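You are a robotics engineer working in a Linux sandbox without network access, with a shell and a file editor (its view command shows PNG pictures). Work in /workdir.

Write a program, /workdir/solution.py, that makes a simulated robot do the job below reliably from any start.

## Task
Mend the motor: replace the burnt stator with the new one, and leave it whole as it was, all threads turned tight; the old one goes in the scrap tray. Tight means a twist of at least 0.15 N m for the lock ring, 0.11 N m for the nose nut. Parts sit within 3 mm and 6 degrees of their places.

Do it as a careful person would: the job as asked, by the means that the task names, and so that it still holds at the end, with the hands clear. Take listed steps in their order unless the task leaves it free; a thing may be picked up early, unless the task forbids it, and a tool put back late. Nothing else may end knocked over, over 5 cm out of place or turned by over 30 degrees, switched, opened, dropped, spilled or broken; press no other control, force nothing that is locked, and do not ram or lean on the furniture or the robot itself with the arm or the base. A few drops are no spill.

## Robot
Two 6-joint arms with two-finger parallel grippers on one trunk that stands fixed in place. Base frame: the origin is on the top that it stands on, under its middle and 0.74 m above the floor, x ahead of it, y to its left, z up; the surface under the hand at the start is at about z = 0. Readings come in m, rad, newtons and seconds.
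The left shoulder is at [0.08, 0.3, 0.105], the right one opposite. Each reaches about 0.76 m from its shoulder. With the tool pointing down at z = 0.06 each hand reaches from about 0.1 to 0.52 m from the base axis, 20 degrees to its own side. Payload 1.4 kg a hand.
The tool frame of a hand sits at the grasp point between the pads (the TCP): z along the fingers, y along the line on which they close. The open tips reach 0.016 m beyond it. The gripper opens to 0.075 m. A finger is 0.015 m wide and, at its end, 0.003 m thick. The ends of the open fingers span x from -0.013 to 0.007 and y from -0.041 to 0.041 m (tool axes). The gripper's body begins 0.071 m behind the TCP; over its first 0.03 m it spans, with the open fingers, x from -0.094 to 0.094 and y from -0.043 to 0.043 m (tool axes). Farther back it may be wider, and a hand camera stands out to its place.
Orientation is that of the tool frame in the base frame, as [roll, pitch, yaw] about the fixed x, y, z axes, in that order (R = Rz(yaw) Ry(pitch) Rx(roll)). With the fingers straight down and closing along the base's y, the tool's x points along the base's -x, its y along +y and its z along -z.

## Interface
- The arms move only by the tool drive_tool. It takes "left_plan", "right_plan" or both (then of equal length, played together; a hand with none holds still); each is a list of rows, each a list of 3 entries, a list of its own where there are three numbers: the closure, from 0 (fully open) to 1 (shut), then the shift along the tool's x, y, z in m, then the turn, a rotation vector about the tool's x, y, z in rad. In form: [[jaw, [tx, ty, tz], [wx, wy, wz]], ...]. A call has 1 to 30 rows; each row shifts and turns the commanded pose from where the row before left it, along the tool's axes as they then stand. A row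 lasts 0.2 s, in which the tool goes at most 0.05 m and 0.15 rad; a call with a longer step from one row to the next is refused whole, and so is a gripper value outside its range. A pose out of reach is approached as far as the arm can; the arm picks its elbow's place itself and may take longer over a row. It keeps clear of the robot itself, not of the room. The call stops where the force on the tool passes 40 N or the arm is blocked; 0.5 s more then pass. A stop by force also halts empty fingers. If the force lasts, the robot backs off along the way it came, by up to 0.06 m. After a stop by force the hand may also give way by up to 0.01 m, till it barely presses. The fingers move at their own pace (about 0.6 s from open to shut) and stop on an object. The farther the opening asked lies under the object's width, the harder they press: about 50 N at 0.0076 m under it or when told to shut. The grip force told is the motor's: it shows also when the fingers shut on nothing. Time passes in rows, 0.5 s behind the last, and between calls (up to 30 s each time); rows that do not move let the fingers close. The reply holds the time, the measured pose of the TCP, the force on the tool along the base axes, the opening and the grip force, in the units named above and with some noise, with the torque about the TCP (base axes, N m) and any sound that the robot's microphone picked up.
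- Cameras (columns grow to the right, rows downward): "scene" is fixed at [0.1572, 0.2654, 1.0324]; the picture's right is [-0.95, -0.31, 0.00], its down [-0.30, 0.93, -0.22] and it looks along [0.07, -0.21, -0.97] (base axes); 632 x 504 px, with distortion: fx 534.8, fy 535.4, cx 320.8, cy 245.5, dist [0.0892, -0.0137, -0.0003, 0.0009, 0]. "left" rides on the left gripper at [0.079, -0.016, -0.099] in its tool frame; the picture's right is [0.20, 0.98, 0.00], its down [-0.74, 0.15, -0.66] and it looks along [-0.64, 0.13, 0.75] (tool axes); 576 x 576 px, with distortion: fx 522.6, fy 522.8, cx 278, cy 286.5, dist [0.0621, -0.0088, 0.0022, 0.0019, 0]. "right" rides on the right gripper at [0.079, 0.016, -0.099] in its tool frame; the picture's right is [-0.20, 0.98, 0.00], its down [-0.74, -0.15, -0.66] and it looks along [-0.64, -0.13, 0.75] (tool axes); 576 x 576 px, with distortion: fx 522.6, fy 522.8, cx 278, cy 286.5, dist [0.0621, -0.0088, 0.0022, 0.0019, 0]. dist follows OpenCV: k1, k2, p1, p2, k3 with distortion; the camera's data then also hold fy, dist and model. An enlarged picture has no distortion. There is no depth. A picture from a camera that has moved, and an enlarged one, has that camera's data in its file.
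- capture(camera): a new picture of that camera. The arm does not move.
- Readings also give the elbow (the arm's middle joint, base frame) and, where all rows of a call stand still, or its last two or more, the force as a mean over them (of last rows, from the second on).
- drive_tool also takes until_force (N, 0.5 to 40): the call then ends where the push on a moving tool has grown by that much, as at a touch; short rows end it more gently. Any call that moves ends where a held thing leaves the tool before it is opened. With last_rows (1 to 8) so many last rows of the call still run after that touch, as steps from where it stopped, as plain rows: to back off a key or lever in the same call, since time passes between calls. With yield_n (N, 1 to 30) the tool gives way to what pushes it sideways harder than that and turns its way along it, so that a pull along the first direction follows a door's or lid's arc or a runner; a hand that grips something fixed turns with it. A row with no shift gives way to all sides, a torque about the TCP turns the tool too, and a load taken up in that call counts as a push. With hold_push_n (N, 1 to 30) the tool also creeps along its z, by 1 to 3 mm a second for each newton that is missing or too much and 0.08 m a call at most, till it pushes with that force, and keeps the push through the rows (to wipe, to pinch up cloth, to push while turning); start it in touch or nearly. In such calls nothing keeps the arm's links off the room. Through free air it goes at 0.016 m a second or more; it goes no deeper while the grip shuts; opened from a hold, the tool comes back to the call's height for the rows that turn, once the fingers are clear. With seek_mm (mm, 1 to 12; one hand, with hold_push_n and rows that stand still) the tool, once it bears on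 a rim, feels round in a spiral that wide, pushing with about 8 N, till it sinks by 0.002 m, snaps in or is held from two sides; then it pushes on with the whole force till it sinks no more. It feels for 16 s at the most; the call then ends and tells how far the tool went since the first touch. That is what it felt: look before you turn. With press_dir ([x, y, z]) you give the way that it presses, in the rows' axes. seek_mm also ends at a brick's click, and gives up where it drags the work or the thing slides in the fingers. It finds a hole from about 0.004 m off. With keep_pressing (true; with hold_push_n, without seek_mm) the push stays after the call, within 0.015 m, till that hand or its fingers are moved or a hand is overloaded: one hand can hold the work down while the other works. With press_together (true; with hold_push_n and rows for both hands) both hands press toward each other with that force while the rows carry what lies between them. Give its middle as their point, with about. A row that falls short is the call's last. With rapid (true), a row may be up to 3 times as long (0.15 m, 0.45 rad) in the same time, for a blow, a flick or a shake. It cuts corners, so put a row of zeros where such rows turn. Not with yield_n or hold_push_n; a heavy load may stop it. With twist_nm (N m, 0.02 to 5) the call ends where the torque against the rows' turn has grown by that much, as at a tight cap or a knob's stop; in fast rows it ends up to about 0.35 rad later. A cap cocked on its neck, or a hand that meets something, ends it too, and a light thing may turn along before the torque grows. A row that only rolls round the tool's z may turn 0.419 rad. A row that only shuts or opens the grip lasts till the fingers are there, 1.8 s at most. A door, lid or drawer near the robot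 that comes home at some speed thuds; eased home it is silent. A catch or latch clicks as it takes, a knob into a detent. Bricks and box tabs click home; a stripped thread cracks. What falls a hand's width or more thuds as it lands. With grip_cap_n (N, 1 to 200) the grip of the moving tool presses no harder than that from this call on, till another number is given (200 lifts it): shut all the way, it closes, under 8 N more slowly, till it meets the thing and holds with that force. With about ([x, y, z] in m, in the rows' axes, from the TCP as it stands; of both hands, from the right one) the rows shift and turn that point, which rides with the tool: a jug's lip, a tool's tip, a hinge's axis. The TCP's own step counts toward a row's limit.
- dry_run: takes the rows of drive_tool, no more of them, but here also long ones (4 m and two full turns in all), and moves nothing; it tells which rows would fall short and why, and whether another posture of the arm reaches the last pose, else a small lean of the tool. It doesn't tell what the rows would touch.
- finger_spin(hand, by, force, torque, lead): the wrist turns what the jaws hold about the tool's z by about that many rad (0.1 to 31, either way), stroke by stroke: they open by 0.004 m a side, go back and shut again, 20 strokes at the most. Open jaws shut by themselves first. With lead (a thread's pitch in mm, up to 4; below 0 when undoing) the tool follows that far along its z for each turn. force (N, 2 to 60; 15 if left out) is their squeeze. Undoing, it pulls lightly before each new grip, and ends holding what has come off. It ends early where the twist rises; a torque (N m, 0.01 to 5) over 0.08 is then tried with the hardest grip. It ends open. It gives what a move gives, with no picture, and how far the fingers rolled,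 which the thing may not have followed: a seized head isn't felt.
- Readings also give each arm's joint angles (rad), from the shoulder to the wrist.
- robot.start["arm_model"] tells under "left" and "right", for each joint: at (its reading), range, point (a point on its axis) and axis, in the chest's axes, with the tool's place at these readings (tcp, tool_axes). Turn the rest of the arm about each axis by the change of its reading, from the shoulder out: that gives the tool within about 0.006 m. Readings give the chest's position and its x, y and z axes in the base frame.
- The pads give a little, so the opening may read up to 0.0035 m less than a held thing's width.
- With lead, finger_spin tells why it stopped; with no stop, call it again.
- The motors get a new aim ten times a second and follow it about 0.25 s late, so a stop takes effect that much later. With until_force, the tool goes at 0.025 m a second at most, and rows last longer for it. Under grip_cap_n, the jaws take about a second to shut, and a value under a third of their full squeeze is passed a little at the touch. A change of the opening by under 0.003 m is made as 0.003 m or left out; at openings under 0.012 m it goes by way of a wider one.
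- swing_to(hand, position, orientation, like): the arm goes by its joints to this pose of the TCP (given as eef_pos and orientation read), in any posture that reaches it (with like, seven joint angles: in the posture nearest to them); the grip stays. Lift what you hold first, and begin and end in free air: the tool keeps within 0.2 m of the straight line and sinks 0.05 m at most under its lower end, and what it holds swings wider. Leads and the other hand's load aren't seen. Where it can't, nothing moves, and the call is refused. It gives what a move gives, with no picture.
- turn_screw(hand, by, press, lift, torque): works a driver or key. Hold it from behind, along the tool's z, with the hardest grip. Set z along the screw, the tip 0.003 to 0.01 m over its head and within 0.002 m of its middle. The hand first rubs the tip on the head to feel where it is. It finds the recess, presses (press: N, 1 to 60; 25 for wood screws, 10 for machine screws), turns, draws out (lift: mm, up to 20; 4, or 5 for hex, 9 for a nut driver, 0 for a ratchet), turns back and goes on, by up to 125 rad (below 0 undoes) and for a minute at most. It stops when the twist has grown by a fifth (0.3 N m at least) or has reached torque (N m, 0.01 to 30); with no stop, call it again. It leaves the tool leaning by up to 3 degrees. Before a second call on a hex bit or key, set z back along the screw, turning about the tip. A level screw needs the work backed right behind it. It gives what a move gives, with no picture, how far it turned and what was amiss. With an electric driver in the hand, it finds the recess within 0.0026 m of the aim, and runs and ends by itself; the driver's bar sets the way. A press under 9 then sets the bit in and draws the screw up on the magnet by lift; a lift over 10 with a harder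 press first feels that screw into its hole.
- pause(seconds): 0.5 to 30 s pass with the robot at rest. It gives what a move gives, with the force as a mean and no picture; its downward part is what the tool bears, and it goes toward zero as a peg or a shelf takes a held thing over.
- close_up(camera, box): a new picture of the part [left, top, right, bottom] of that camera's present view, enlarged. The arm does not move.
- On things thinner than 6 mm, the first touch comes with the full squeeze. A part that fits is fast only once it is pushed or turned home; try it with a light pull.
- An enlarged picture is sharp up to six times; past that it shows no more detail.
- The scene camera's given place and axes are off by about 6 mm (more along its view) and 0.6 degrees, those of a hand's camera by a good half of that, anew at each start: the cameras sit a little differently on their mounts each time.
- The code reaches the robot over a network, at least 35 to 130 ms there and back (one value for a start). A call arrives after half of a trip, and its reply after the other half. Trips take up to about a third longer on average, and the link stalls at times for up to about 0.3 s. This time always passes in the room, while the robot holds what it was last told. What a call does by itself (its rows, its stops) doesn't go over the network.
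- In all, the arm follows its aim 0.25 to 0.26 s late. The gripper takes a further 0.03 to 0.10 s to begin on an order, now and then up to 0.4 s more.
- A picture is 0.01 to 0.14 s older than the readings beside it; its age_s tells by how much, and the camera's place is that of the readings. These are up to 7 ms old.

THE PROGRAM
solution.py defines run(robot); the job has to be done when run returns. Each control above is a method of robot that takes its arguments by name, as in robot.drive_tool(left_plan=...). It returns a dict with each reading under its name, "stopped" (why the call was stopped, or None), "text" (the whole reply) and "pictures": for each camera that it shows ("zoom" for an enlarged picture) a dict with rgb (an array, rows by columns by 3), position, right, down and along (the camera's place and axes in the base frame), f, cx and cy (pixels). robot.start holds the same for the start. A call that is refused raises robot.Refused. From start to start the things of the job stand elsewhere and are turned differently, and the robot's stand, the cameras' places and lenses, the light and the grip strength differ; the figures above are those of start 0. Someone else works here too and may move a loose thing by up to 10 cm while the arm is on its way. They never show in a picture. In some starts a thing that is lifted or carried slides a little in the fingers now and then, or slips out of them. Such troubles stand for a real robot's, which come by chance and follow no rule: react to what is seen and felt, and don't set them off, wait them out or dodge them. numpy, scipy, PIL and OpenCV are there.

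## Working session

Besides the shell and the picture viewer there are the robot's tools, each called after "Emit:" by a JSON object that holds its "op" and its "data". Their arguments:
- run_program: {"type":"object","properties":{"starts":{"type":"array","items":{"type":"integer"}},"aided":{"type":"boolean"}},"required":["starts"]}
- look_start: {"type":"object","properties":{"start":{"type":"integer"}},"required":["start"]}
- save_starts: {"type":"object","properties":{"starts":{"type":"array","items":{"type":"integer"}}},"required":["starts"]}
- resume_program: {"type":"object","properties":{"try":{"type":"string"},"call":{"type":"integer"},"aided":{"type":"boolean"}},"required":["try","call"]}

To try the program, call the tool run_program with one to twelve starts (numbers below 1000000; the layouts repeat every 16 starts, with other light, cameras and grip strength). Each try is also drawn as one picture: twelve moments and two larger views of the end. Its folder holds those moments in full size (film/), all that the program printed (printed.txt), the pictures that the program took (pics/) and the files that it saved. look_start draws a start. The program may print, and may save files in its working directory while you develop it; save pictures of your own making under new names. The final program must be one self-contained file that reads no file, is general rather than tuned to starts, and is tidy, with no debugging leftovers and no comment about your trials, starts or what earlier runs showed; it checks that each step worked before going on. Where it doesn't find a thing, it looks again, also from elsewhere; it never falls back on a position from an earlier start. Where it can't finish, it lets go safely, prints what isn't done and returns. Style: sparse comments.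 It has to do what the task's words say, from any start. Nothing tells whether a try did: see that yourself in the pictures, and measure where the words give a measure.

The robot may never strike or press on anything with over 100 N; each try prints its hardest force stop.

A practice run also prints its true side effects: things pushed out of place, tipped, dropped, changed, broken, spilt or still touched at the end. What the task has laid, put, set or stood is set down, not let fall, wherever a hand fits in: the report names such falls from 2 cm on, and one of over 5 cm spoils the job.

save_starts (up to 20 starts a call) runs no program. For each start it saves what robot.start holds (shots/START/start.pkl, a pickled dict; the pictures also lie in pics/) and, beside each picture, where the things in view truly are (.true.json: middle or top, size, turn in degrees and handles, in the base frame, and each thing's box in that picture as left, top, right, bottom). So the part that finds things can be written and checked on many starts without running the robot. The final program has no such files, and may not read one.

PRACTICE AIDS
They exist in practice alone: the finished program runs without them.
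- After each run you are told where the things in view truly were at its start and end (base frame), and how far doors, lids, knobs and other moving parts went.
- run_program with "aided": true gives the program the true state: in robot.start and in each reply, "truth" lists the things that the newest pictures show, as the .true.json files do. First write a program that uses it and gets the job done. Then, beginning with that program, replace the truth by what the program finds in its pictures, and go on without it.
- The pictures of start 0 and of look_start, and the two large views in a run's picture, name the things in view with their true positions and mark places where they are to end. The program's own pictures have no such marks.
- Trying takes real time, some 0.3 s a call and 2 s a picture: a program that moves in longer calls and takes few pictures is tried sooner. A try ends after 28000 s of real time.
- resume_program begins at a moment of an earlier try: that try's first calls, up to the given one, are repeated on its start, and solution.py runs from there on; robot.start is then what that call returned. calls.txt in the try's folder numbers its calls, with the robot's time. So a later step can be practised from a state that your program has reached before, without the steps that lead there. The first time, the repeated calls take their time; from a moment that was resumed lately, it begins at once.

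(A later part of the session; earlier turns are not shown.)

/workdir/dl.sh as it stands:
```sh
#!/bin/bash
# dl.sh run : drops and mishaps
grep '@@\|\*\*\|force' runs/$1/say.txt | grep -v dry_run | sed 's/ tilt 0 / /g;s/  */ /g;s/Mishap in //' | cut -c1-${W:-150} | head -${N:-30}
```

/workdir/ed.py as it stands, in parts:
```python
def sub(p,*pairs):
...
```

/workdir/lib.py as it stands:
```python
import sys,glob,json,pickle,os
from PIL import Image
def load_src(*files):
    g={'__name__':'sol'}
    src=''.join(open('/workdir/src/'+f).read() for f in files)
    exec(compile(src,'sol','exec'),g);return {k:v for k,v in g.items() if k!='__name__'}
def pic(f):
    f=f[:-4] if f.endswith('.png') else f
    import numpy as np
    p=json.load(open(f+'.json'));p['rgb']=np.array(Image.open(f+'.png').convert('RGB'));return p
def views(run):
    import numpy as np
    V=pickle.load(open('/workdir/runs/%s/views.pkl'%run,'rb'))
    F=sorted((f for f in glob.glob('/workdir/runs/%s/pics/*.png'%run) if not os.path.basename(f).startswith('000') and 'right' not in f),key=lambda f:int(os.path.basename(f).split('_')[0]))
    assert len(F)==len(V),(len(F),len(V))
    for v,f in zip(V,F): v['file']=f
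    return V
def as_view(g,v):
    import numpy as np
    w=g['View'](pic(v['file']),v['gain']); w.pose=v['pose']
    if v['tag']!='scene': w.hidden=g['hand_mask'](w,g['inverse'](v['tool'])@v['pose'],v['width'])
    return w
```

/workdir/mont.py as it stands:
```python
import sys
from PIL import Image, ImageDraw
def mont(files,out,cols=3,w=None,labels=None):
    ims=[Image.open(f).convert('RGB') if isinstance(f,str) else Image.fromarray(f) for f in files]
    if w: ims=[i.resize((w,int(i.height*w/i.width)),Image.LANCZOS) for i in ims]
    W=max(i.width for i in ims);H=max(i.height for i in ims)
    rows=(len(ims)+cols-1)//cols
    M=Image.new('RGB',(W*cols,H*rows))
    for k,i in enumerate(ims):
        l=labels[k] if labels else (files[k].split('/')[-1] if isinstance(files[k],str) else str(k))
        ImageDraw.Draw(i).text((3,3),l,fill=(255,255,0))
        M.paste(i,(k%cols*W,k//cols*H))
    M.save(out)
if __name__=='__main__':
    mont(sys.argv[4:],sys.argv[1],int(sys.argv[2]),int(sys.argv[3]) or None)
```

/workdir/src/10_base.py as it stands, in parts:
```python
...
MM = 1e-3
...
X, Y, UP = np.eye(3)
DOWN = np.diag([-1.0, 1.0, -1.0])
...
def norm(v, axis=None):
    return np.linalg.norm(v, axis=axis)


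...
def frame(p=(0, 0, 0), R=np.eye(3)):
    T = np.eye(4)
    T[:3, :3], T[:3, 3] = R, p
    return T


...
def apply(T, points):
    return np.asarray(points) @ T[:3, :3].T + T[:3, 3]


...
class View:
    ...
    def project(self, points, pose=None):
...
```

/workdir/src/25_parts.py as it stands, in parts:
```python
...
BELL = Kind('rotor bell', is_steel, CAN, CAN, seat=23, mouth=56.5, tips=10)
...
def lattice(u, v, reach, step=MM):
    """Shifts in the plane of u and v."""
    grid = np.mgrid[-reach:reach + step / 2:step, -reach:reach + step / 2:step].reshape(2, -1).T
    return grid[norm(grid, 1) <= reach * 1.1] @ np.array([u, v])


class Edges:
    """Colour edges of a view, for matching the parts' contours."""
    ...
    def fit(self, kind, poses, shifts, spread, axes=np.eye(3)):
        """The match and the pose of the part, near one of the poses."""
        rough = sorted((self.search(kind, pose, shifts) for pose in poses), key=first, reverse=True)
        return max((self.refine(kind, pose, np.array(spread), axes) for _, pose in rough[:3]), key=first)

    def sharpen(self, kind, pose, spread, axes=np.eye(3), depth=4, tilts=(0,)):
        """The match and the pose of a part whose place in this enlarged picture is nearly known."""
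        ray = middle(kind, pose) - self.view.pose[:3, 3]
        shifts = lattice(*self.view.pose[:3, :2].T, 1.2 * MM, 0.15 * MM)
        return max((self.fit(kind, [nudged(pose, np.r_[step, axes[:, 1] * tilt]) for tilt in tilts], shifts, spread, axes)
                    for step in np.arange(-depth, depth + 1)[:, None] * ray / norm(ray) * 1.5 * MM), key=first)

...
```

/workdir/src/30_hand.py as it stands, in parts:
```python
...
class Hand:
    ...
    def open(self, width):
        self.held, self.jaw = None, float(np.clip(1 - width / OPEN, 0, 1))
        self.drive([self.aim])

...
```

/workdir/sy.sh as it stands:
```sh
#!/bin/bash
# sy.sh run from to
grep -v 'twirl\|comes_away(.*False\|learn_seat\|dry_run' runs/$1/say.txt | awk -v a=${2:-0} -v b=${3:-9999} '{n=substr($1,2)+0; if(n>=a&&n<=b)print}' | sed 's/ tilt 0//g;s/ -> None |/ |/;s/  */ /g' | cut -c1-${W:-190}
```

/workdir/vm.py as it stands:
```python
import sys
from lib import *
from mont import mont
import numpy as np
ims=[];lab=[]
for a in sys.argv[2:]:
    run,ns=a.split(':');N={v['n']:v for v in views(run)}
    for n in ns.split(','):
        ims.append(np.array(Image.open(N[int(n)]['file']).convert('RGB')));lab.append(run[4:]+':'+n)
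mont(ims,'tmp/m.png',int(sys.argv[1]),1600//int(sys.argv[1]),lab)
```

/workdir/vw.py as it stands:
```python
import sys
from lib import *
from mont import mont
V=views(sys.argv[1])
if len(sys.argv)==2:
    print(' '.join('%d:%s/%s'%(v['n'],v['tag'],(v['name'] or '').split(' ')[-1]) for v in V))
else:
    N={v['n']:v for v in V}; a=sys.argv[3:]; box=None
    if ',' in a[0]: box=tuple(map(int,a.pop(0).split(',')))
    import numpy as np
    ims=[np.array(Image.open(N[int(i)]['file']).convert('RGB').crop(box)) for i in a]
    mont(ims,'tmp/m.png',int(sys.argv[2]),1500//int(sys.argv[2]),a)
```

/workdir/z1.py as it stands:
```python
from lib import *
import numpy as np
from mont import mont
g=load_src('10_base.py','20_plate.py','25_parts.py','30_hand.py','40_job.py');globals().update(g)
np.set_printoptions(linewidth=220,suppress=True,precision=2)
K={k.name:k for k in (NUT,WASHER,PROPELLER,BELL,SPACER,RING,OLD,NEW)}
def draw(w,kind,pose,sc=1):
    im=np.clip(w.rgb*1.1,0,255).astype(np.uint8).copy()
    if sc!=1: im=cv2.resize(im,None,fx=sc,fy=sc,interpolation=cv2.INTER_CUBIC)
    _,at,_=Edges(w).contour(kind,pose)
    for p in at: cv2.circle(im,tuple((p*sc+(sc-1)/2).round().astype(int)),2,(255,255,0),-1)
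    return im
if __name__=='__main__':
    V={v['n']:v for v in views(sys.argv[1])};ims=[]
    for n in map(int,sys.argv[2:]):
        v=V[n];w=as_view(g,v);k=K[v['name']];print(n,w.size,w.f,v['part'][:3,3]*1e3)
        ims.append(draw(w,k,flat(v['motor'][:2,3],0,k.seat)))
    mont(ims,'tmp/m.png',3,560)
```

View /workdir/tmp/m.png

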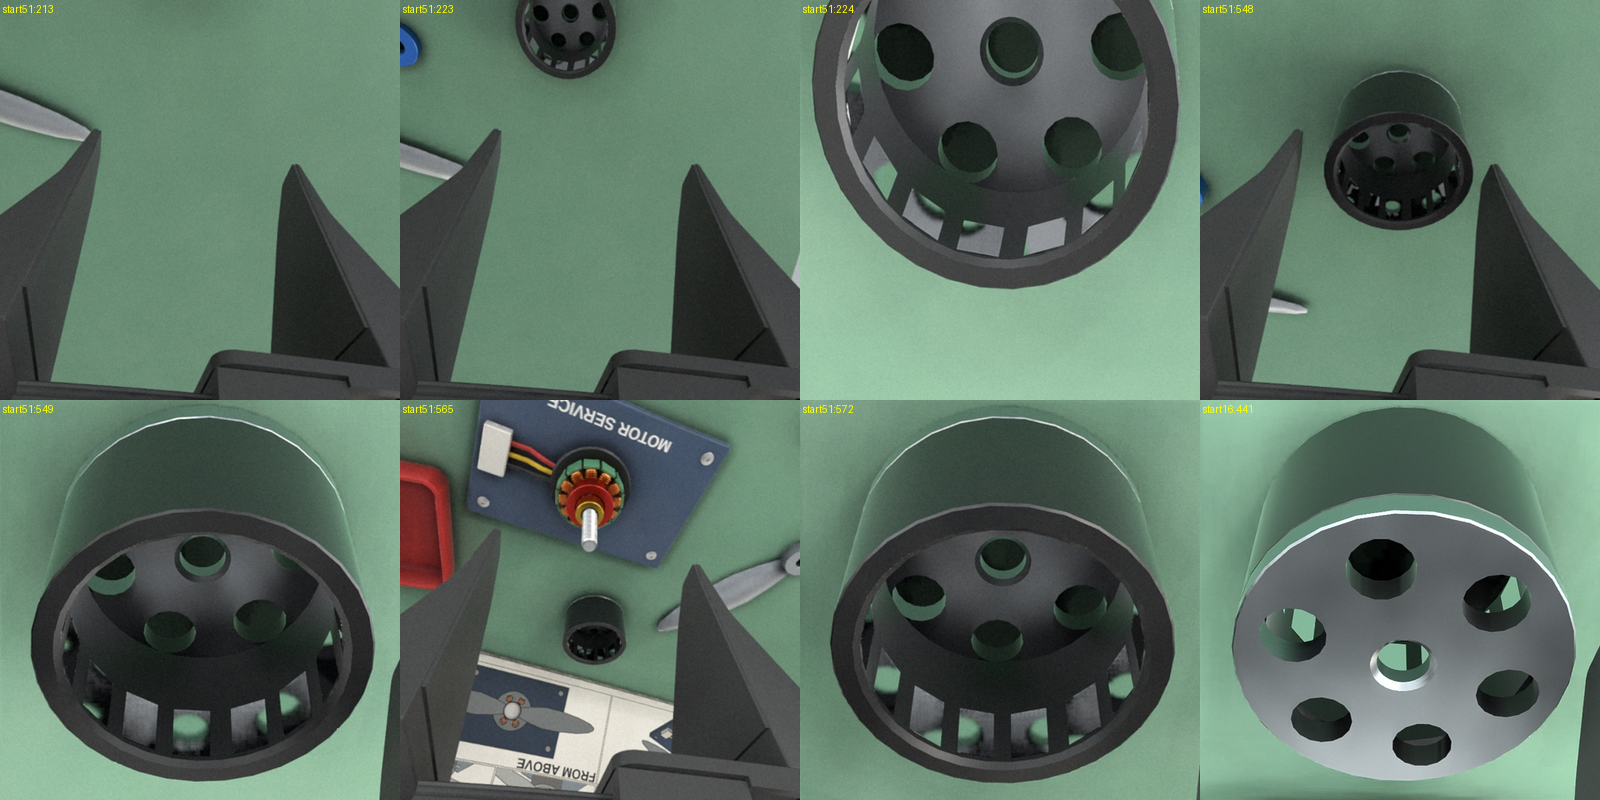

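```bash
cd /workdir; W=170 ./sy.sh 028_start57 216 335 | grep -v 'sharpen\|twirl\|shut(ring\|plate' | head -40; python3 vm.py 4 028_start45:632,649,653 028_start57:221,225,303,304,321
```

```text
#216 t295 @@ DROP brass spacer | tcp[-16.7 284.1 95.3] r-0.01 l-0.00 w14.6 foot[-16.8 284.1 77.9] hold[-0. 0. 17.4] -0.5 tw-0.02
#217 t296 ** Mishap in park(spacer): the part slipped out of the fingers | tcp[-17.3 284.3 94.2] r-0.01 l-0.01 w75.0 tw-0.02
#217 t296 recover(spacer)
#218 t298 search(spacer [272.2 416.1])
#221 t299 sight(spacer . [272.2 416.1] 0.12 0.68) -> T[304.8 396. 7.5] tilt 88 yaw 14 {[0.307, 0.395] z-0.003 yaw -167.0 tilt 90 n221}
#222 t299 take_off(spacer)
#222 t299 pick(spacer .)
#225 t304 sight(spacer . [305.8 391.6] 0.02) -> None {[0.307, 0.395] z-0.003 yaw -167.0 tilt 90 n225}
#225 t304 ** Mishap in pick(spacer .): the brass spacer is not where it was | tcp[ 18. 259.1 67.1] r1.38 l0.00 w36.1 tw-0.03
#225 t304 recover(spacer)
#226 t306 search(spacer [304.8 396. ])
#229 t309 sight(spacer . [304.8 396. ] 0.12 0.68) -> T[302.4 383.6 25.4] tilt 86 yaw 11 {[0.307, 0.395] z-0.003 yaw -167.0 tilt 90 n229}
#230 t309 take_off(spacer)
#230 t309 pick(spacer .)
#232 t316 !! drive_tool ['left hand out of reach, approached as far as the arm can: row 14 (row 14: joint 4, 6 at its end (1 is at the shoulder); short by 0.003 m and 0.0
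#232 t316 ** Mishap in pick(spacer .): out of reach | tcp[ -1.6 293.3 131.1] r-1.69 l0.64 w36.1 tw0.05
#232 t316 recover(spacer)
#233 t317 search(spacer [302.4 383.6])
#236 t321 sight(spacer . [302.4 383.6] 0.12 0.68) -> None {[0.307, 0.395] z-0.003 yaw -167.0 tilt 90 n236}
#240 t328 sight(spacer . [262. 100.] 0.12 0.68) -> None {[0.307, 0.395] z-0.003 yaw -167.0 tilt 90 n240}
#293 t376 sight(spacer . [302.4 383.6] 0.12 0.58) -> None {[0.307, 0.395] z-0.003 yaw -167.0 tilt 90 n293}
#297 t379 sight(spacer . [262. 100.] 0.12 0.58) -> T[252.7 101.1 20.8] tilt 90 yaw 47 {[0.307, 0.395] z-0.003 yaw -167.0 tilt 90 n297}
#298 t379 take_off(spacer)
#298 t379 pick(spacer .)
#301 t385 sight(spacer . [256. 98.1] 0.02) -> T[258.6 106.7 18.7] tilt 85 yaw 38 {[0.307, 0.395] z-0.003 yaw -167.0 tilt 90 n301}
#303 t386 sight(spacer . [261.6 103.4] 0.02) -> T[253. 102.5 21.2] tilt 81 yaw 34 {[0.307, 0.395] z-0.003 yaw -167.0 tilt 90 n303}
#309 t391 ** Mishap in shut(spacer T[252.7 102.9 24.2] tilt 81 yaw 35 35): the fingers missed the brass spacer | tcp[-33.5 -31.2 35.4] r-0.01 l-0.38 w0.3 tw-0.03
#309 t391 recover(spacer)
#312 t395 level_on_shaft(spacer .) -> None {[0.307, 0.395] z-0.003 yaw -167.0 tilt 90 n312}
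#314 t396 level_on_shaft(spacer .) -> None {[0.307, 0.395] z-0.003 yaw -167.0 tilt 90 n314}
#314 t396 search(spacer [252.7 102.9])
#317 t397 sight(spacer . [252.7 102.9] 0.12 0.68) -> T[251.5 105.8 19.5] tilt 63 yaw 18 {[0.307, 0.395] z-0.003 yaw -167.0 tilt 90 n317}
#318 t397 take_off(spacer)
#318 t397 pick(spacer .)
#321 t401 sight(spacer . [254.2 102.9] 0.02) -> T[261.7 111.4 8.8] tilt 34 yaw 4 {[0.307, 0.395] z-0.003 yaw -167.0 tilt 90 n321}
#321 t401 ** Mishap in pick(spacer .): the brass spacer is not where it was | tcp[-82.9 3. 76.8] r0.25 l0.83 w36.4 tw-0.09
#321 t401 recover(spacer)
#322 t403 search(spacer [251.5 105.8])
#325 t406 sight(spacer . [251.5 105.8] 0.12 0.68) -> None {[0.307, 0.395] z-0.003 yaw -167.0 tilt 90 n325}
#329 t411 sight(spacer . [308. 390.] 0.12 0.68) -> None {[0.307, 0.395] z-0.003 yaw -167.0 tilt 90 n329}
```

View /workdir/tmp/m.png

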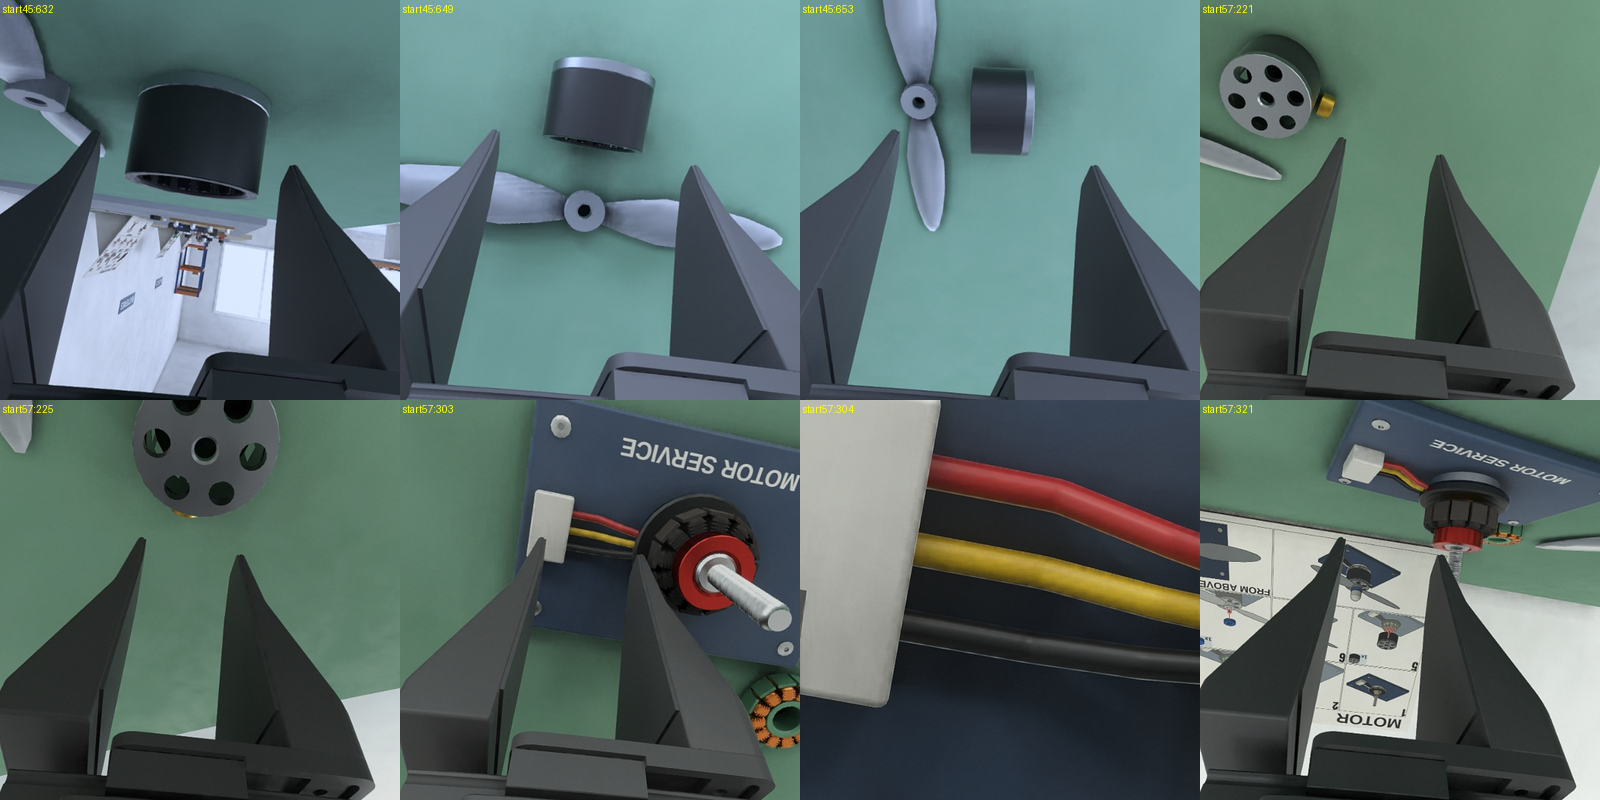

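```bash
cd /workdir; for f in runs/0[12]*/say.txt; do awk -v f=$f '/@@ DROP/{inj=NR} /slipped out/{ if(NR-inj>2||!inj){print f, $1,$2,$6, $15,$16,$17,$18; want=1} } want&&/(sight|level_on_shaft)\(.*\{/&&!/None/{match($0,/\{.*\}/); print "      ",substr($0,RSTART,RLENGTH); want=0}' $f; done | sed 's/runs\///;s/\/say.txt//' | cut -c1-110 | head -50; OMP_NUM_THREADS=1 python3 td.py 028_start45:649 028_start45:653 028_start57:236 028_start57:293 028_start57:329
```

```text
022_start1 #230 t346 take_off(ring): tcp[ -1.6 -1. 115.4]
       {[0.396, 0.17] z0.039 yaw -114.0 tilt 0 n233}
022_start1 #240 t361 twirl(1.95 | tcp[ 10.3 -19.9
       {[0.396, 0.17] z0.039 yaw -132.0 tilt 0 n243}
022_start16 #234 t346 set_down(ring the part slipped out
       {[0.298, 0.416] z0.0 yaw -44.0 tilt 0 n238}
022_start16 #360 t471 search(. fingers | tcp[-125.8 334.4
       {[0.215, 0.409] z0.0 yaw -74.0 tilt 0 n364}
022_start16 #446 t554 search(. fingers | tcp[-88.9 132.2
       {[0.198, 0.236] z0.0 yaw -101.0 tilt 180 n450}
024_start1 #662 t714 offer(bell): tcp[-118. -74.1 128.4] r0.00
028_start45 #295 t391 offer(stator): tcp[-89.5 31.4 134.4] r0.39
       {[0.178, 0.226] z0.0 yaw 108.0 tilt 0 n299}
028_start46 #129 t193 park(nut): tcp[-48.3 94.4 75. ]
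       {[0.395, 0.192] z0.004 yaw 175.0 tilt 88 n178}
028_start46 #1221 t2078 take_off(bell): tcp[ -0.4 0.6 120.7]
       {[0.325, 0.169] z0.023 yaw -131.0 tilt 0 n1224}
028_start46 #1254 t2108 park(bell): tcp[ 37.8 131.1 131.3]
       {[0.282, 0.41] z0.0 yaw -95.0 tilt 0 n1296}
028_start46 #1614 t2374 offer(stator): tcp[-228.1 -113.6 132.8] r-0.99
       {[0.075, 0.048] z0.0 yaw 173.0 tilt 0 n1618}
028_start57 #184 t260 take_off(bell): tcp[ 1.2 -0.1 125.5]
       {[0.29, 0.135] z0.023 yaw -154.0 tilt 0 n187}
028_start45:649 truth [0.311, 0.438, 0.027] 90 seen None 11.0s [[0.44], [0.32, 0.37, -0.24]]
028_start45:653 truth [0.311, 0.438, 0.027] 90 seen ([0.31, 0.442, 0.027], 92) 1.1s [[0.73], [0.65, 0.06, -0.06]]
028_start57:236 truth [0.307, 0.395, 0.007] 90 seen ([0.294, 0.386, 0.02], 89) 2.0s [[0.47], [0.79]]
028_start57:293 truth [0.307, 0.395, 0.007] 90 seen None 0.2s [[], []]
028_start57:329 truth [0.307, 0.395, 0.007] 90 seen ([0.308, 0.392, 0.007], 90) 3.9s [[0.4], [0.77]]
```

```bash
cd /workdir; cat z1.py | head -40; cat lib.py | head -60; cat ts.py; cat ts2.py
```

```text
from lib import *
import numpy as np
from mont import mont
g=load_src('10_base.py','20_plate.py','25_parts.py','30_hand.py','40_job.py');globals().update(g)
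np.set_printoptions(linewidth=220,suppress=True,precision=2)
K={k.name:k for k in (NUT,WASHER,PROPELLER,BELL,SPACER,RING,OLD,NEW)}
def draw(w,kind,pose,sc=1):
    im=np.clip(w.rgb*1.1,0,255).astype(np.uint8).copy()
    if sc!=1: im=cv2.resize(im,None,fx=sc,fy=sc,interpolation=cv2.INTER_CUBIC)
    _,at,_=Edges(w).contour(kind,pose)
    for p in at: cv2.circle(im,tuple((p*sc+(sc-1)/2).round().astype(int)),2,(255,255,0),-1)
    return im
if __name__=='__main__':
    V={v['n']:v for v in views(sys.argv[1])};ims=[]
    for n in map(int,sys.argv[2:]):
        v=V[n];w=as_view(g,v);k=K[v['name']];print(n,w.size,w.f,v['part'][:3,3]*1e3)
        ims.append(draw(w,k,flat(v['motor'][:2,3],0,k.seat)))
    mont(ims,'tmp/m.png',3,560)
import sys,glob,json,pickle,os
from PIL import Image
def load_src(*files):
    g={'__name__':'sol'}
    src=''.join(open('/workdir/src/'+f).read() for f in files)
    exec(compile(src,'sol','exec'),g);return {k:v for k,v in g.items() if k!='__name__'}
def pic(f):
    f=f[:-4] if f.endswith('.png') else f
    import numpy as np
    p=json.load(open(f+'.json'));p['rgb']=np.array(Image.open(f+'.png').convert('RGB'));return p
def views(run):
    import numpy as np
    V=pickle.load(open('/workdir/runs/%s/views.pkl'%run,'rb'))
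    F=sorted((f for f in glob.glob('/workdir/runs/%s/pics/*.png'%run) if not os.path.basename(f).startswith('000') and 'right' not in f),key=lambda f:int(os.path.basename(f).split('_')[0]))
    assert len(F)==len(V),(len(F),len(V))
    for v,f in zip(V,F): v['file']=f
    return V
def as_view(g,v):
    import numpy as np
    w=g['View'](pic(v['file']),v['gain']); w.pose=v['pose']
    if v['tag']!='scene': w.hidden=g['hand_mask'](w,g['inverse'](v['tool'])@v['pose'],v['width'])
    return w
# sight regression: every view in which the target stands on the table
from z1 import *
class H: pass
NAME=lambda k:'long propeller' if k is PROPELLER else k.name
rng=np.random.default_rng(0);out=[]
for r in sys.argv[2:]:
    seen={}
    for v in views(r):
        if v['tag'] not in ('pick','watch','set_down') or v['n']<40 or v['hold'] is not None or v['name'] is None: continue
        T=v['truth'];h=H();h.motor=v['motor'];h.held=None;b=Bench(h);b.stack={};k=K[v['name']]
        seen[k]=seen.get(k,0)+1
        if seen[k]>6: continue
        for o in K.values():
            t=T.get(NAME(o))
            if not t: continue
            P=flat(t['centre'][:2],t['yaw']*DEG,t['foot_top_z'][0])
            if norm(P[:2,3]-b.axis)<0.015: b.stack[o]=o.seat; b.blades=t['yaw']*DEG if o is PROPELLER else b.blades
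            elif P[2,3]<0.01: b.places[o]=P
        if k not in b.places or T[NAME(k)]['n']!=v['n']: continue
        t=T['scrap tray'];b.tray=flat(t['centre'][:2],t['yaw']*DEG)
        P=b.places.pop(k);w=as_view(g,v);at=w.project(middle(k,P))
        if not w.inside(at,30) or w.hidden[int(at[1]),int(at[0])]: continue
        p=b.sight(k,w,P[:2,3]+rng.normal(0,.03,2),0.12,0.68)
        ok=p is not None and norm(middle(k,p)[:2]-P[:2,3])<0.016
        b.places[k]=shifted(P,np.r_[rng.normal(0,.003,2),0]);m,p2=next(b.likenesses(k,b.without_known(w,k),P[:2,3],.02));m=m if ok and norm(p2[:3,3]-p[:3,3])<.004 else 0
        out.append(dict(r=r,n=v['n'],tag=v['tag'],k=k.name,ok=ok,m=m,tilt=p[2,2] if ok else 1))
pickle.dump(out,open(sys.argv[1],'wb'))
import pickle,numpy as np
O=pickle.load(open('tmp/tsa.pkl','rb'))+pickle.load(open('tmp/tsb.pkl','rb'))
for k in sorted({o['k'] for o in O}):
    t=sorted([o for o in O if o['k']==k],key=lambda o:o['m'])
    print(k,len(t),'median %.2f'%np.median([o['m'] for o in t]),'tilted',[(o['r'],o['n']) for o in t if abs(o['tilt'])<.99][:3],'worst',' '.join('%s:%d/%s=%.2f'%(o['r'].replace('_start','s'),o['n'],o['tag'][:2],o['m']) for o in t[:6]))
```

```bash
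cd /workdir; N=60 W=125 ./dl.sh 028_start46 | cut -d'|' -f1; grep 'sight(nut' runs/028_start46/say.txt | grep -v None | sed 's/  */ /g' | cut -c1-150 | head -24
```

```text
#129 t193 ** park(nut): the part slipped out of the fingers 
#320 t504 ** pick(nut .): the nose nut is not where it was 
#516 t845 ** pick(nut .): the nose nut is not where it was 
#710 t1171 ** pick(nut .): the nose nut is not where it was 
#906 t1534 ** pick(nut .): the nose nut is not where it was 
#1104 t1888 ** pick(nut .): the nose nut is not where it was 
#1169 t2017 @@ DROP propeller washer tilt -0.25 
#1170 t2018 ** park(washer): the part slipped out of the fingers 
#1206 t2057 @@ DROP propeller 
#1207 t2058 ** park(propeller): the part slipped out of the fingers 
#1221 t2078 ** take_off(bell): the part slipped out of the fingers 
#1234 t2090 @@ DROP rotor bell tilt 0.00 
#1235 t2091 ** park(bell): the part slipped out of the fingers 
#1254 t2108 ** park(bell): the part slipped out of the fingers 
#1308 t2201 @@ DROP brass spacer tilt 0.00 
#1309 t2202 ** park(spacer): the part slipped out of the fingers 
#1363 t2287 @@ DROP lock ring 
#1364 t2288 ** park(ring): the part slipped out of the fingers 
#1381 t2307 @@ DROP burnt stator tilt 0.25 
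#1382 t2308 ** scrap(stator): the part slipped out of the fingers 
#1614 t2374 ** offer(stator): the part slipped out of the fingers 
#1924 t2585 @@ DROP brass spacer tilt 0.00 
#1925 t2586 ** offer(spacer): the part slipped out of the fingers 
#1936 t2597 ** pick(spacer .): out of reach 
#1943 t2603 ** pick(spacer .): out of reach 
#1989 t2647 @@ DROP rotor bell tilt 0.00 
#1990 t2648 ** offer(bell): the part slipped out of the fingers 
#2059 t2718 @@ DROP propeller 
#2060 t2719 ** offer(propeller): the part slipped out of the fingers 
#2124 t2808 ** press(0.06): the propeller does not go down the shaft 
#2224 t2912 ** pick(nut .): the nose nut is not where it was 
#2232 t2927 ** pick(nut .): the nose nut is not where it was 
#2240 t2943 ** pick(nut .): the nose nut is not where it was 
#2252 t2962 ** pick(nut .): the nose nut is not where it was 
#2348 t3081 @@ DROP nose nut tilt 0.00 
#2349 t3082 ** park(nut): the part slipped out of the fingers 
#178 t294 sight(nut . [278. 122.] 0.12 0.68) -> T[271.2 124.7 27.6] tilt 18 yaw -0 {[0.395, 0.192] z0.004 yaw 175.0 tilt 88 n178}
#316 t497 sight(nut . [388. 192.] 0.12 0.58) -> T[393.9 202. 14.9] tilt 87 yaw -1 {[0.395, 0.192] z0.004 yaw 175.0 tilt 88 n316}
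#320 t504 sight(nut . [393.6 189.6] 0.02) -> T[399.6 184.1 6.5] tilt 32 yaw 3 {[0.395, 0.192] z0.004 yaw 175.0 tilt 88 n320}
#435 t742 sight(nut . [428. 166.] 0.12 0.68) -> T[396.6 199.4 11.1] tilt 88 yaw 4 {[0.395, 0.192] z0.004 yaw 175.0 tilt 88 n435}
#512 t838 sight(nut . [393.9 202. ] 0.12 0.58) -> T[393.1 201.2 17.7] tilt 89 yaw 3 {[0.395, 0.192] z0.004 yaw 175.0 tilt 88 n512}
#516 t845 sight(nut . [393.7 188.9] 0.02) -> T[396.1 184.1 3.8] tilt 17 yaw 2 {[0.395, 0.192] z0.004 yaw 175.0 tilt 88 n516}
#527 t878 sight(nut . [266. 82.] 0.12 0.68) -> T[280.8 119.9 3.8] tilt 16 yaw 1 {[0.395, 0.192] z0.004 yaw 175.0 tilt 88 n527}
#629 t1069 sight(nut . [424. 164.] 0.12 0.68) -> T[399.9 186.1 7.2] tilt 20 yaw 2 {[0.395, 0.192] z0.004 yaw 175.0 tilt 88 n629}
#706 t1164 sight(nut . [393.1 201.2] 0.12 0.58) -> T[393.4 200.5 19.2] tilt 90 yaw 2 {[0.395, 0.192] z0.004 yaw 175.0 tilt 88 n706}
#710 t1171 sight(nut . [393.8 188.1] 0.02) -> T[394.2 183. 6.5] tilt 33 yaw -2 {[0.395, 0.192] z0.004 yaw 175.0 tilt 88 n710}
#825 t1424 sight(nut . [440. 178.] 0.12 0.68) -> T[399.3 184.4 3. ] tilt 16 yaw 2 {[0.395, 0.192] z0.004 yaw 175.0 tilt 88 n825}
#902 t1527 sight(nut . [393.4 200.5] 0.12 0.58) -> T[393.9 201.9 16.2] tilt 89 yaw 2 {[0.395, 0.192] z0.004 yaw 175.0 tilt 88 n902}
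#906 t1534 sight(nut . [394.3 189.5] 0.02) -> T[393.6 184.5 3.8] tilt 20 yaw -1 {[0.395, 0.192] z0.004 yaw 175.0 tilt 88 n906}
#958 t1665 sight(nut . [278. 124.] 0.12 0.68) -> T[268.5 126.8 34.9] tilt 17 yaw 3 {[0.395, 0.192] z0.004 yaw 175.0 tilt 88 n958}
#1019 t1769 sight(nut . [398. 136.] 0.12 0.68) -> T[397.1 184.9 7.3] tilt 16 yaw 3 {[0.395, 0.192] z0.004 yaw 175.0 tilt 88 n1019}
#1023 t1773 sight(nut . [424. 162.] 0.12 0.68) -> T[395.1 199.1 14.7] tilt 88 yaw 5 {[0.395, 0.192] z0.004 yaw 175.0 tilt 88 n1023}
#1100 t1881 sight(nut . [393.9 201.9] 0.12 0.58) -> T[393.4 200.8 17.6] tilt 89 yaw 2 {[0.395, 0.192] z0.004 yaw 175.0 tilt 88 n1100}
#1104 t1888 sight(nut . [393.9 188.4] 0.02) -> T[396.8 184.6 3.5] tilt 17 yaw 1 {[0.395, 0.192] z0.004 yaw 175.0 tilt 88 n1104}
#1115 t1929 sight(nut . [268. 84.] 0.12 0.68) -> T[280.7 121. 3.9] tilt 16 yaw 1 {[0.395, 0.192] z0.004 yaw 175.0 tilt 88 n1115}
#1157 t2003 sight(nut . [276. 122.] 0.12 0.68) -> T[273.6 114. 11.8] tilt 86 yaw -41 {[0.395, 0.192] z0.004 yaw 175.0 tilt 88 n1157}
#2224 t2912 sight(nut . [282.4 122.7] 0.02) -> T[293.6 117. 19.8] tilt 90 yaw 46 {[0.395, 0.192] z0.004 yaw 175.0 tilt 88 n2212}
#2228 t2919 sight(nut . [273.6 114. ] 0.12 0.68) -> T[269. 116.9 29.1] tilt 86 yaw -39 {[0.395, 0.192] z0.004 yaw 175.0 tilt 88 n2228}
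#2236 t2937 sight(nut . [269. 116.9] 0.12 0.68) -> T[269.7 118.2 28.4] tilt 86 yaw -39 {[0.395, 0.192] z0.004 yaw 175.0 tilt 88 n2236}
#2248 t2956 sight(nut . [269.7 118.2] 0.12 0.68) -> T[268.9 116.4 29.1] tilt 87 yaw -40 {[0.395, 0.192] z0.004 yaw 175.0 tilt 88 n2248}
```

```bash
cd /workdir; python3 vw.py 028_start46 | tr ' ' '\n' | awk -F: '$1>125&&$1<185' | tr '\n' ' '; python3 vm.py 4 028_start46:133,178,179,316,317,320,435,436
```

```text
133:watch/nut 134:scene/nut 137:watch/nut 140:watch/nut 145:watch/nut 148:sweep/nut 151:watch/nut 154:watch/nut 157:watch/nut 160:sweep/nut 163:sweep/nut 166:watch/nut 169:watch/nut 172:watch/nut 175:sweep/nut 178:watch/nut 179:zoom__zoom2/nut 182:sweep/nut 
```

View /workdir/tmp/m.png

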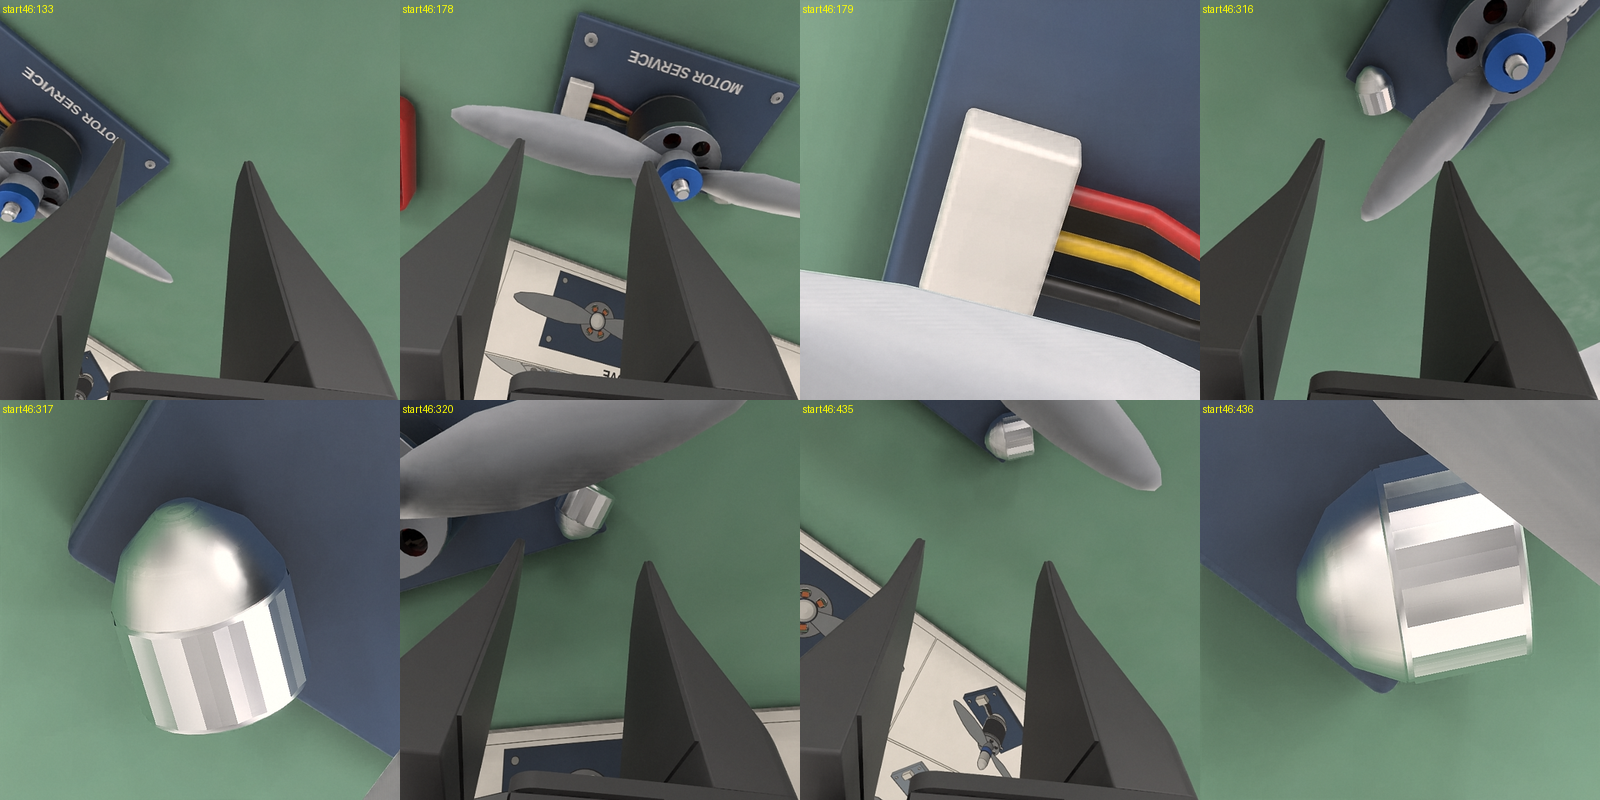

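```bash
cd /workdir; cat > tmp/q1.py <<'E'
import sys;sys.path.insert(0,'/workdir')
from z1 import *
ims=[]
for r,ns in (('028_start57',(297,303,321)),('028_start51',(565,)),('028_start46',(178,))):
    V={v['n']:v for v in views(r)}
    for n in ns:
        v=V[n];w=as_view(g,v)
        for z in (0.017,):
            xs=np.arange(-80,80,.4)*MM;ys=np.arange(-40,40,.4)*MM
            P=np.stack(np.meshgrid(xs,ys,z),-1)[:,:,0]
            im=cv2.remap(w.rgb,w.project(apply(v['motor'],P)).astype(np.float32),None,cv2.INTER_LINEAR).clip(0,255).astype(np.uint8)
            im[::25,:]//=2;im[:,::25]//=2
            ims.append(np.vstack([im,np.zeros((200,400,3),np.uint8)]))
mont(ims,'tmp/m.png',3,520)
E
python3 tmp/q1.py; python3 - <<'E'
from PIL import Image
im=Image.open('/workdir/tmp/m.png');a=im.crop((0,0,1560,262));b=im.crop((0,520,1560,782));o=Image.new('RGB',(1560,524));o.paste(a,(0,0));o.paste(b,(0,262));o.save('/workdir/tmp/m.png')
E
```

```text
(no output)
```

View /workdir/tmp/m.png

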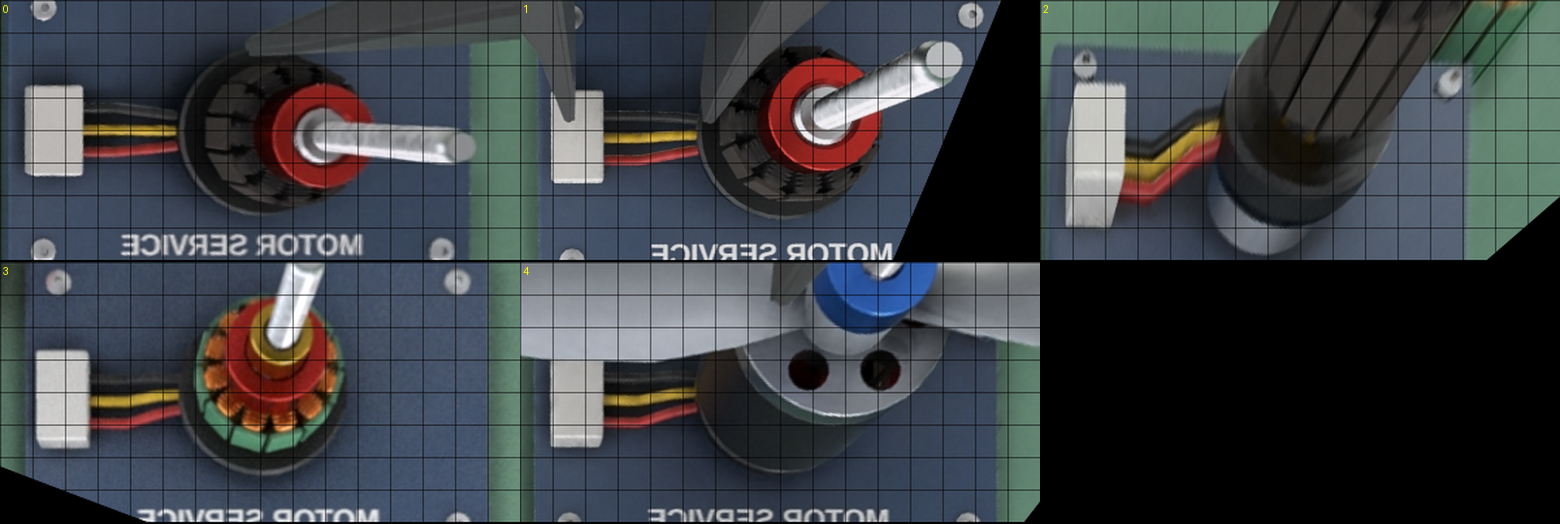

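```bash
cd /workdir; cp -r src src_v4; grep -l 'did not catch' runs/*/say.txt; cat > tmp/q2.py <<'E'
import sys;sys.path.insert(0,'/workdir')
from z1 import *
import glob
for r in sorted(glob.glob('runs/02[458]*')):
    r=r[5:]
    try: V=views(r)
    except Exception as e: continue
    c=0
    for i,v in enumerate(V):
        if v['name']=='rotor bell' and 'part' in v and v['hold'] is None and v['truth']['rotor bell']['n']>=v['n']-1 and abs(v['part'][2,2])>.98 and norm(v['part'][:2,3]-v['truth']['rotor bell']['centre'][:2])<.02:
            c+=1
            if c>(1 if v['truth']['rotor bell']['tilt']<10 else 4): break
            P=v['part'];F=P@frame(UP*BELL.height,DOWN)
            if P[2,2]<0:P,F=F,P
            e=Edges(as_view(g,v));e0=Edges(as_view(g,V[i-1]))
            sp=[2*MM]*3+[.01]*3
            print(r[4:],v['n'],V[i-1]['tag'],v['truth']['rotor bell']['tilt'],'zoom %.2f %.2f'%tuple(e.sharpen(BELL,p,sp)[0] for p in(P,F)),'wide %.2f %.2f'%tuple(e0.fit(BELL,[p],lattice(X,Y,3*MM),sp)[0] for p in(P,F)))
E
OMP_NUM_THREADS=1 python3 tmp/q2.py
```

```text
runs/028_start48/say.txt
runs/028_start55/say.txt
start1 649 watch 0 zoom 0.79 0.40 wide 0.72 0.51
start16 441 pick 0 zoom 0.86 0.49 wide 0.83 0.48
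start23 477 watch 0 zoom 0.88 0.50 wide 0.83 0.56
start32 448 pick 0 zoom 0.84 0.52 wide 0.79 0.52
start33 274 watch 0 zoom 0.86 0.53 wide 0.85 0.50
start34 441 pick 0 zoom 0.86 0.61 wide 0.74 0.52
start37 446 pick 0 zoom 0.82 0.49 wide 0.76 0.49
start41 446 pick 0 zoom 0.84 0.49 wide 0.80 0.50
start35 218 watch 0 zoom 0.91 0.50 wide 0.86 0.54
start42 501 pick 0 zoom 0.87 0.54 wide 0.82 0.53
start44 488 pick 0 zoom 0.87 0.58 wide 0.85 0.62
start32 493 pick 0 zoom 0.81 0.49 wide 0.80 0.53
start45 186 watch 180 zoom 0.37 0.56 wide 0.51 0.74
start45 464 watch 180 zoom 0.63 0.62 wide 0.68 0.72
start45 470 pick 180 zoom 0.65 0.61 wide 0.61 0.65
start45 509 pick 180 zoom 0.63 0.61 wide 0.64 0.63
start46 1240 watch 0 zoom 0.85 0.50 wide 0.90 0.58
start51 224 watch 180 zoom 0.55 0.59 wide 0.71 0.63
start51 549 pick 180 zoom 0.70 0.59 wide 0.67 0.57
start51 566 watch 180 zoom 0.67 0.63 wide 0.69 0.68
start51 572 pick 180 zoom 0.71 0.65 wide 0.62 0.63
start55 233 watch 0 zoom 0.87 0.46 wide 0.83 0.53
```

```bash
cd /workdir; cat > tmp/q3.py <<'E'
import sys;sys.path.insert(0,'/workdir')
from z1 import *
ims=[]
for r,n in (('028_start51',549),('028_start45',464),('028_start51',224)):
    v={v['n']:v for v in views(r)}[n];P=v['part'];P=P@frame(UP*BELL.height,DOWN) if P[2,2]>0 else P
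    w=as_view(g,v);m,p=Edges(w).sharpen(BELL,P,[2*MM]*3+[.01]*3);w.rgb=w.rgb**.7*7;ims.append(draw(w,BELL,p))
mont(ims,'tmp/m.png',3,576)
E
OMP_NUM_THREADS=1 python3 tmp/q3.py
```

```text
(no output)
```

View /workdir/tmp/m.png

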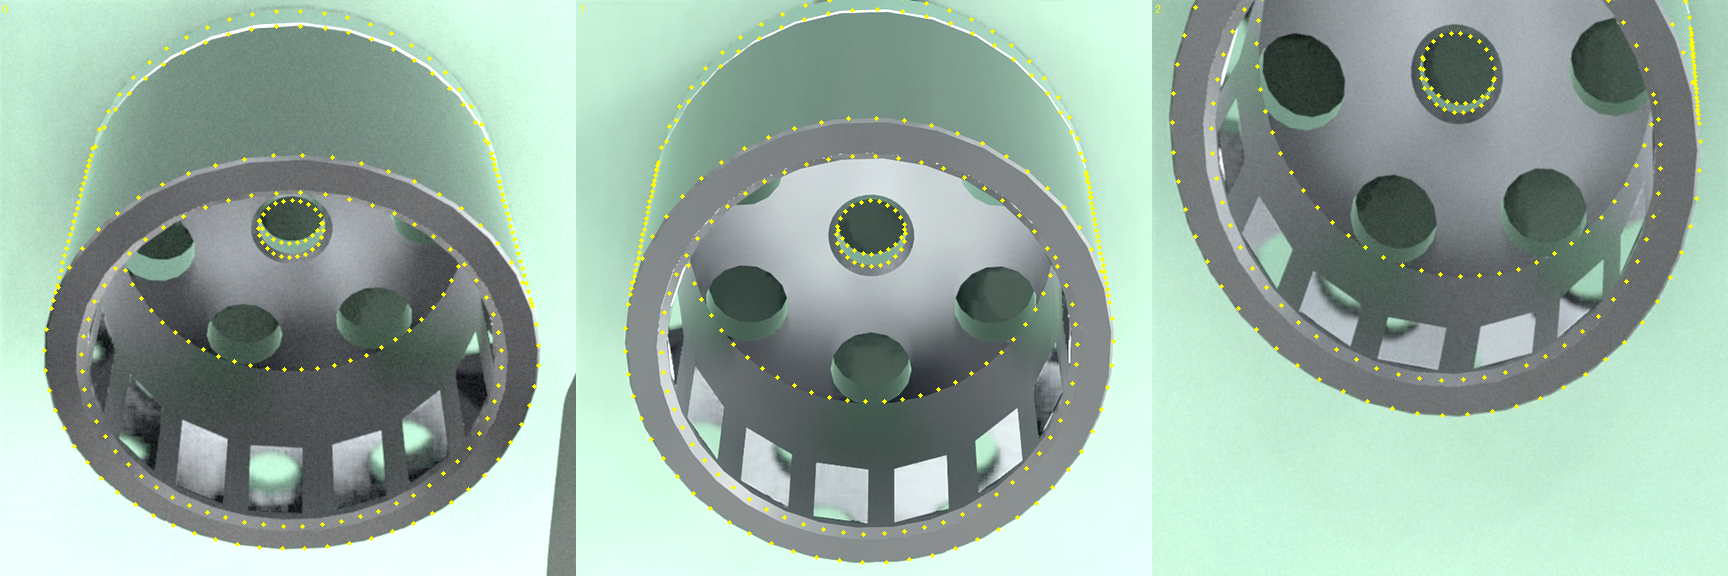

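```bash
cd /workdir; cat ed.py; python3 - <<'E'
from ed import sub
sub('25_parts',"CAN = [(4.25, 31.5), (23, 31.5), (23, 0), (27, 0),","CAN = [(4.25, 32.5), (5.25, 31.5), (22.85, 31.5), (22.85, 1), (23.85, 0), (27, 0),")
E
OMP_NUM_THREADS=1 python3 tmp/q2.py | awk 'NR>9||NR<3'
```

```text
def sub(p,*pairs):
    p='/workdir/src/'+p+'.py';s=open(p).read()
    for a,b in zip(pairs[::2],pairs[1::2]):
        if isinstance(a,tuple):
            i=s.index(a[0]);j=s.index(a[1],i) if a[1] else len(s);s=s[:i]+b+s[j:]
        else:
            assert s.count(a)==1,(s.count(a),a);s=s.replace(a,b)
    open(p,'w').write(s)
start1 649 watch 0 zoom 0.77 0.30 wide 0.70 0.25
start16 441 pick 0 zoom 0.87 0.39 wide 0.84 0.37
start42 501 pick 0 zoom 0.87 0.46 wide 0.82 0.44
start44 488 pick 0 zoom 0.89 0.45 wide 0.88 0.49
start32 493 pick 0 zoom 0.81 0.38 wide 0.79 0.42
start45 186 watch 180 zoom 0.36 0.54 wide 0.51 0.76
start45 464 watch 180 zoom 0.64 0.60 wide 0.71 0.76
start45 470 pick 180 zoom 0.63 0.67 wide 0.61 0.77
start45 509 pick 180 zoom 0.63 0.68 wide 0.63 0.78
start46 1240 watch 0 zoom 0.86 0.39 wide 0.89 0.45
start51 224 watch 180 zoom 0.54 0.65 wide 0.72 0.76
start51 549 pick 180 zoom 0.69 0.64 wide 0.68 0.72
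start51 566 watch 180 zoom 0.65 0.61 wide 0.72 0.68
start51 572 pick 180 zoom 0.71 0.67 wide 0.63 0.73
start55 233 watch 0 zoom 0.87 0.35 wide 0.81 0.29
```

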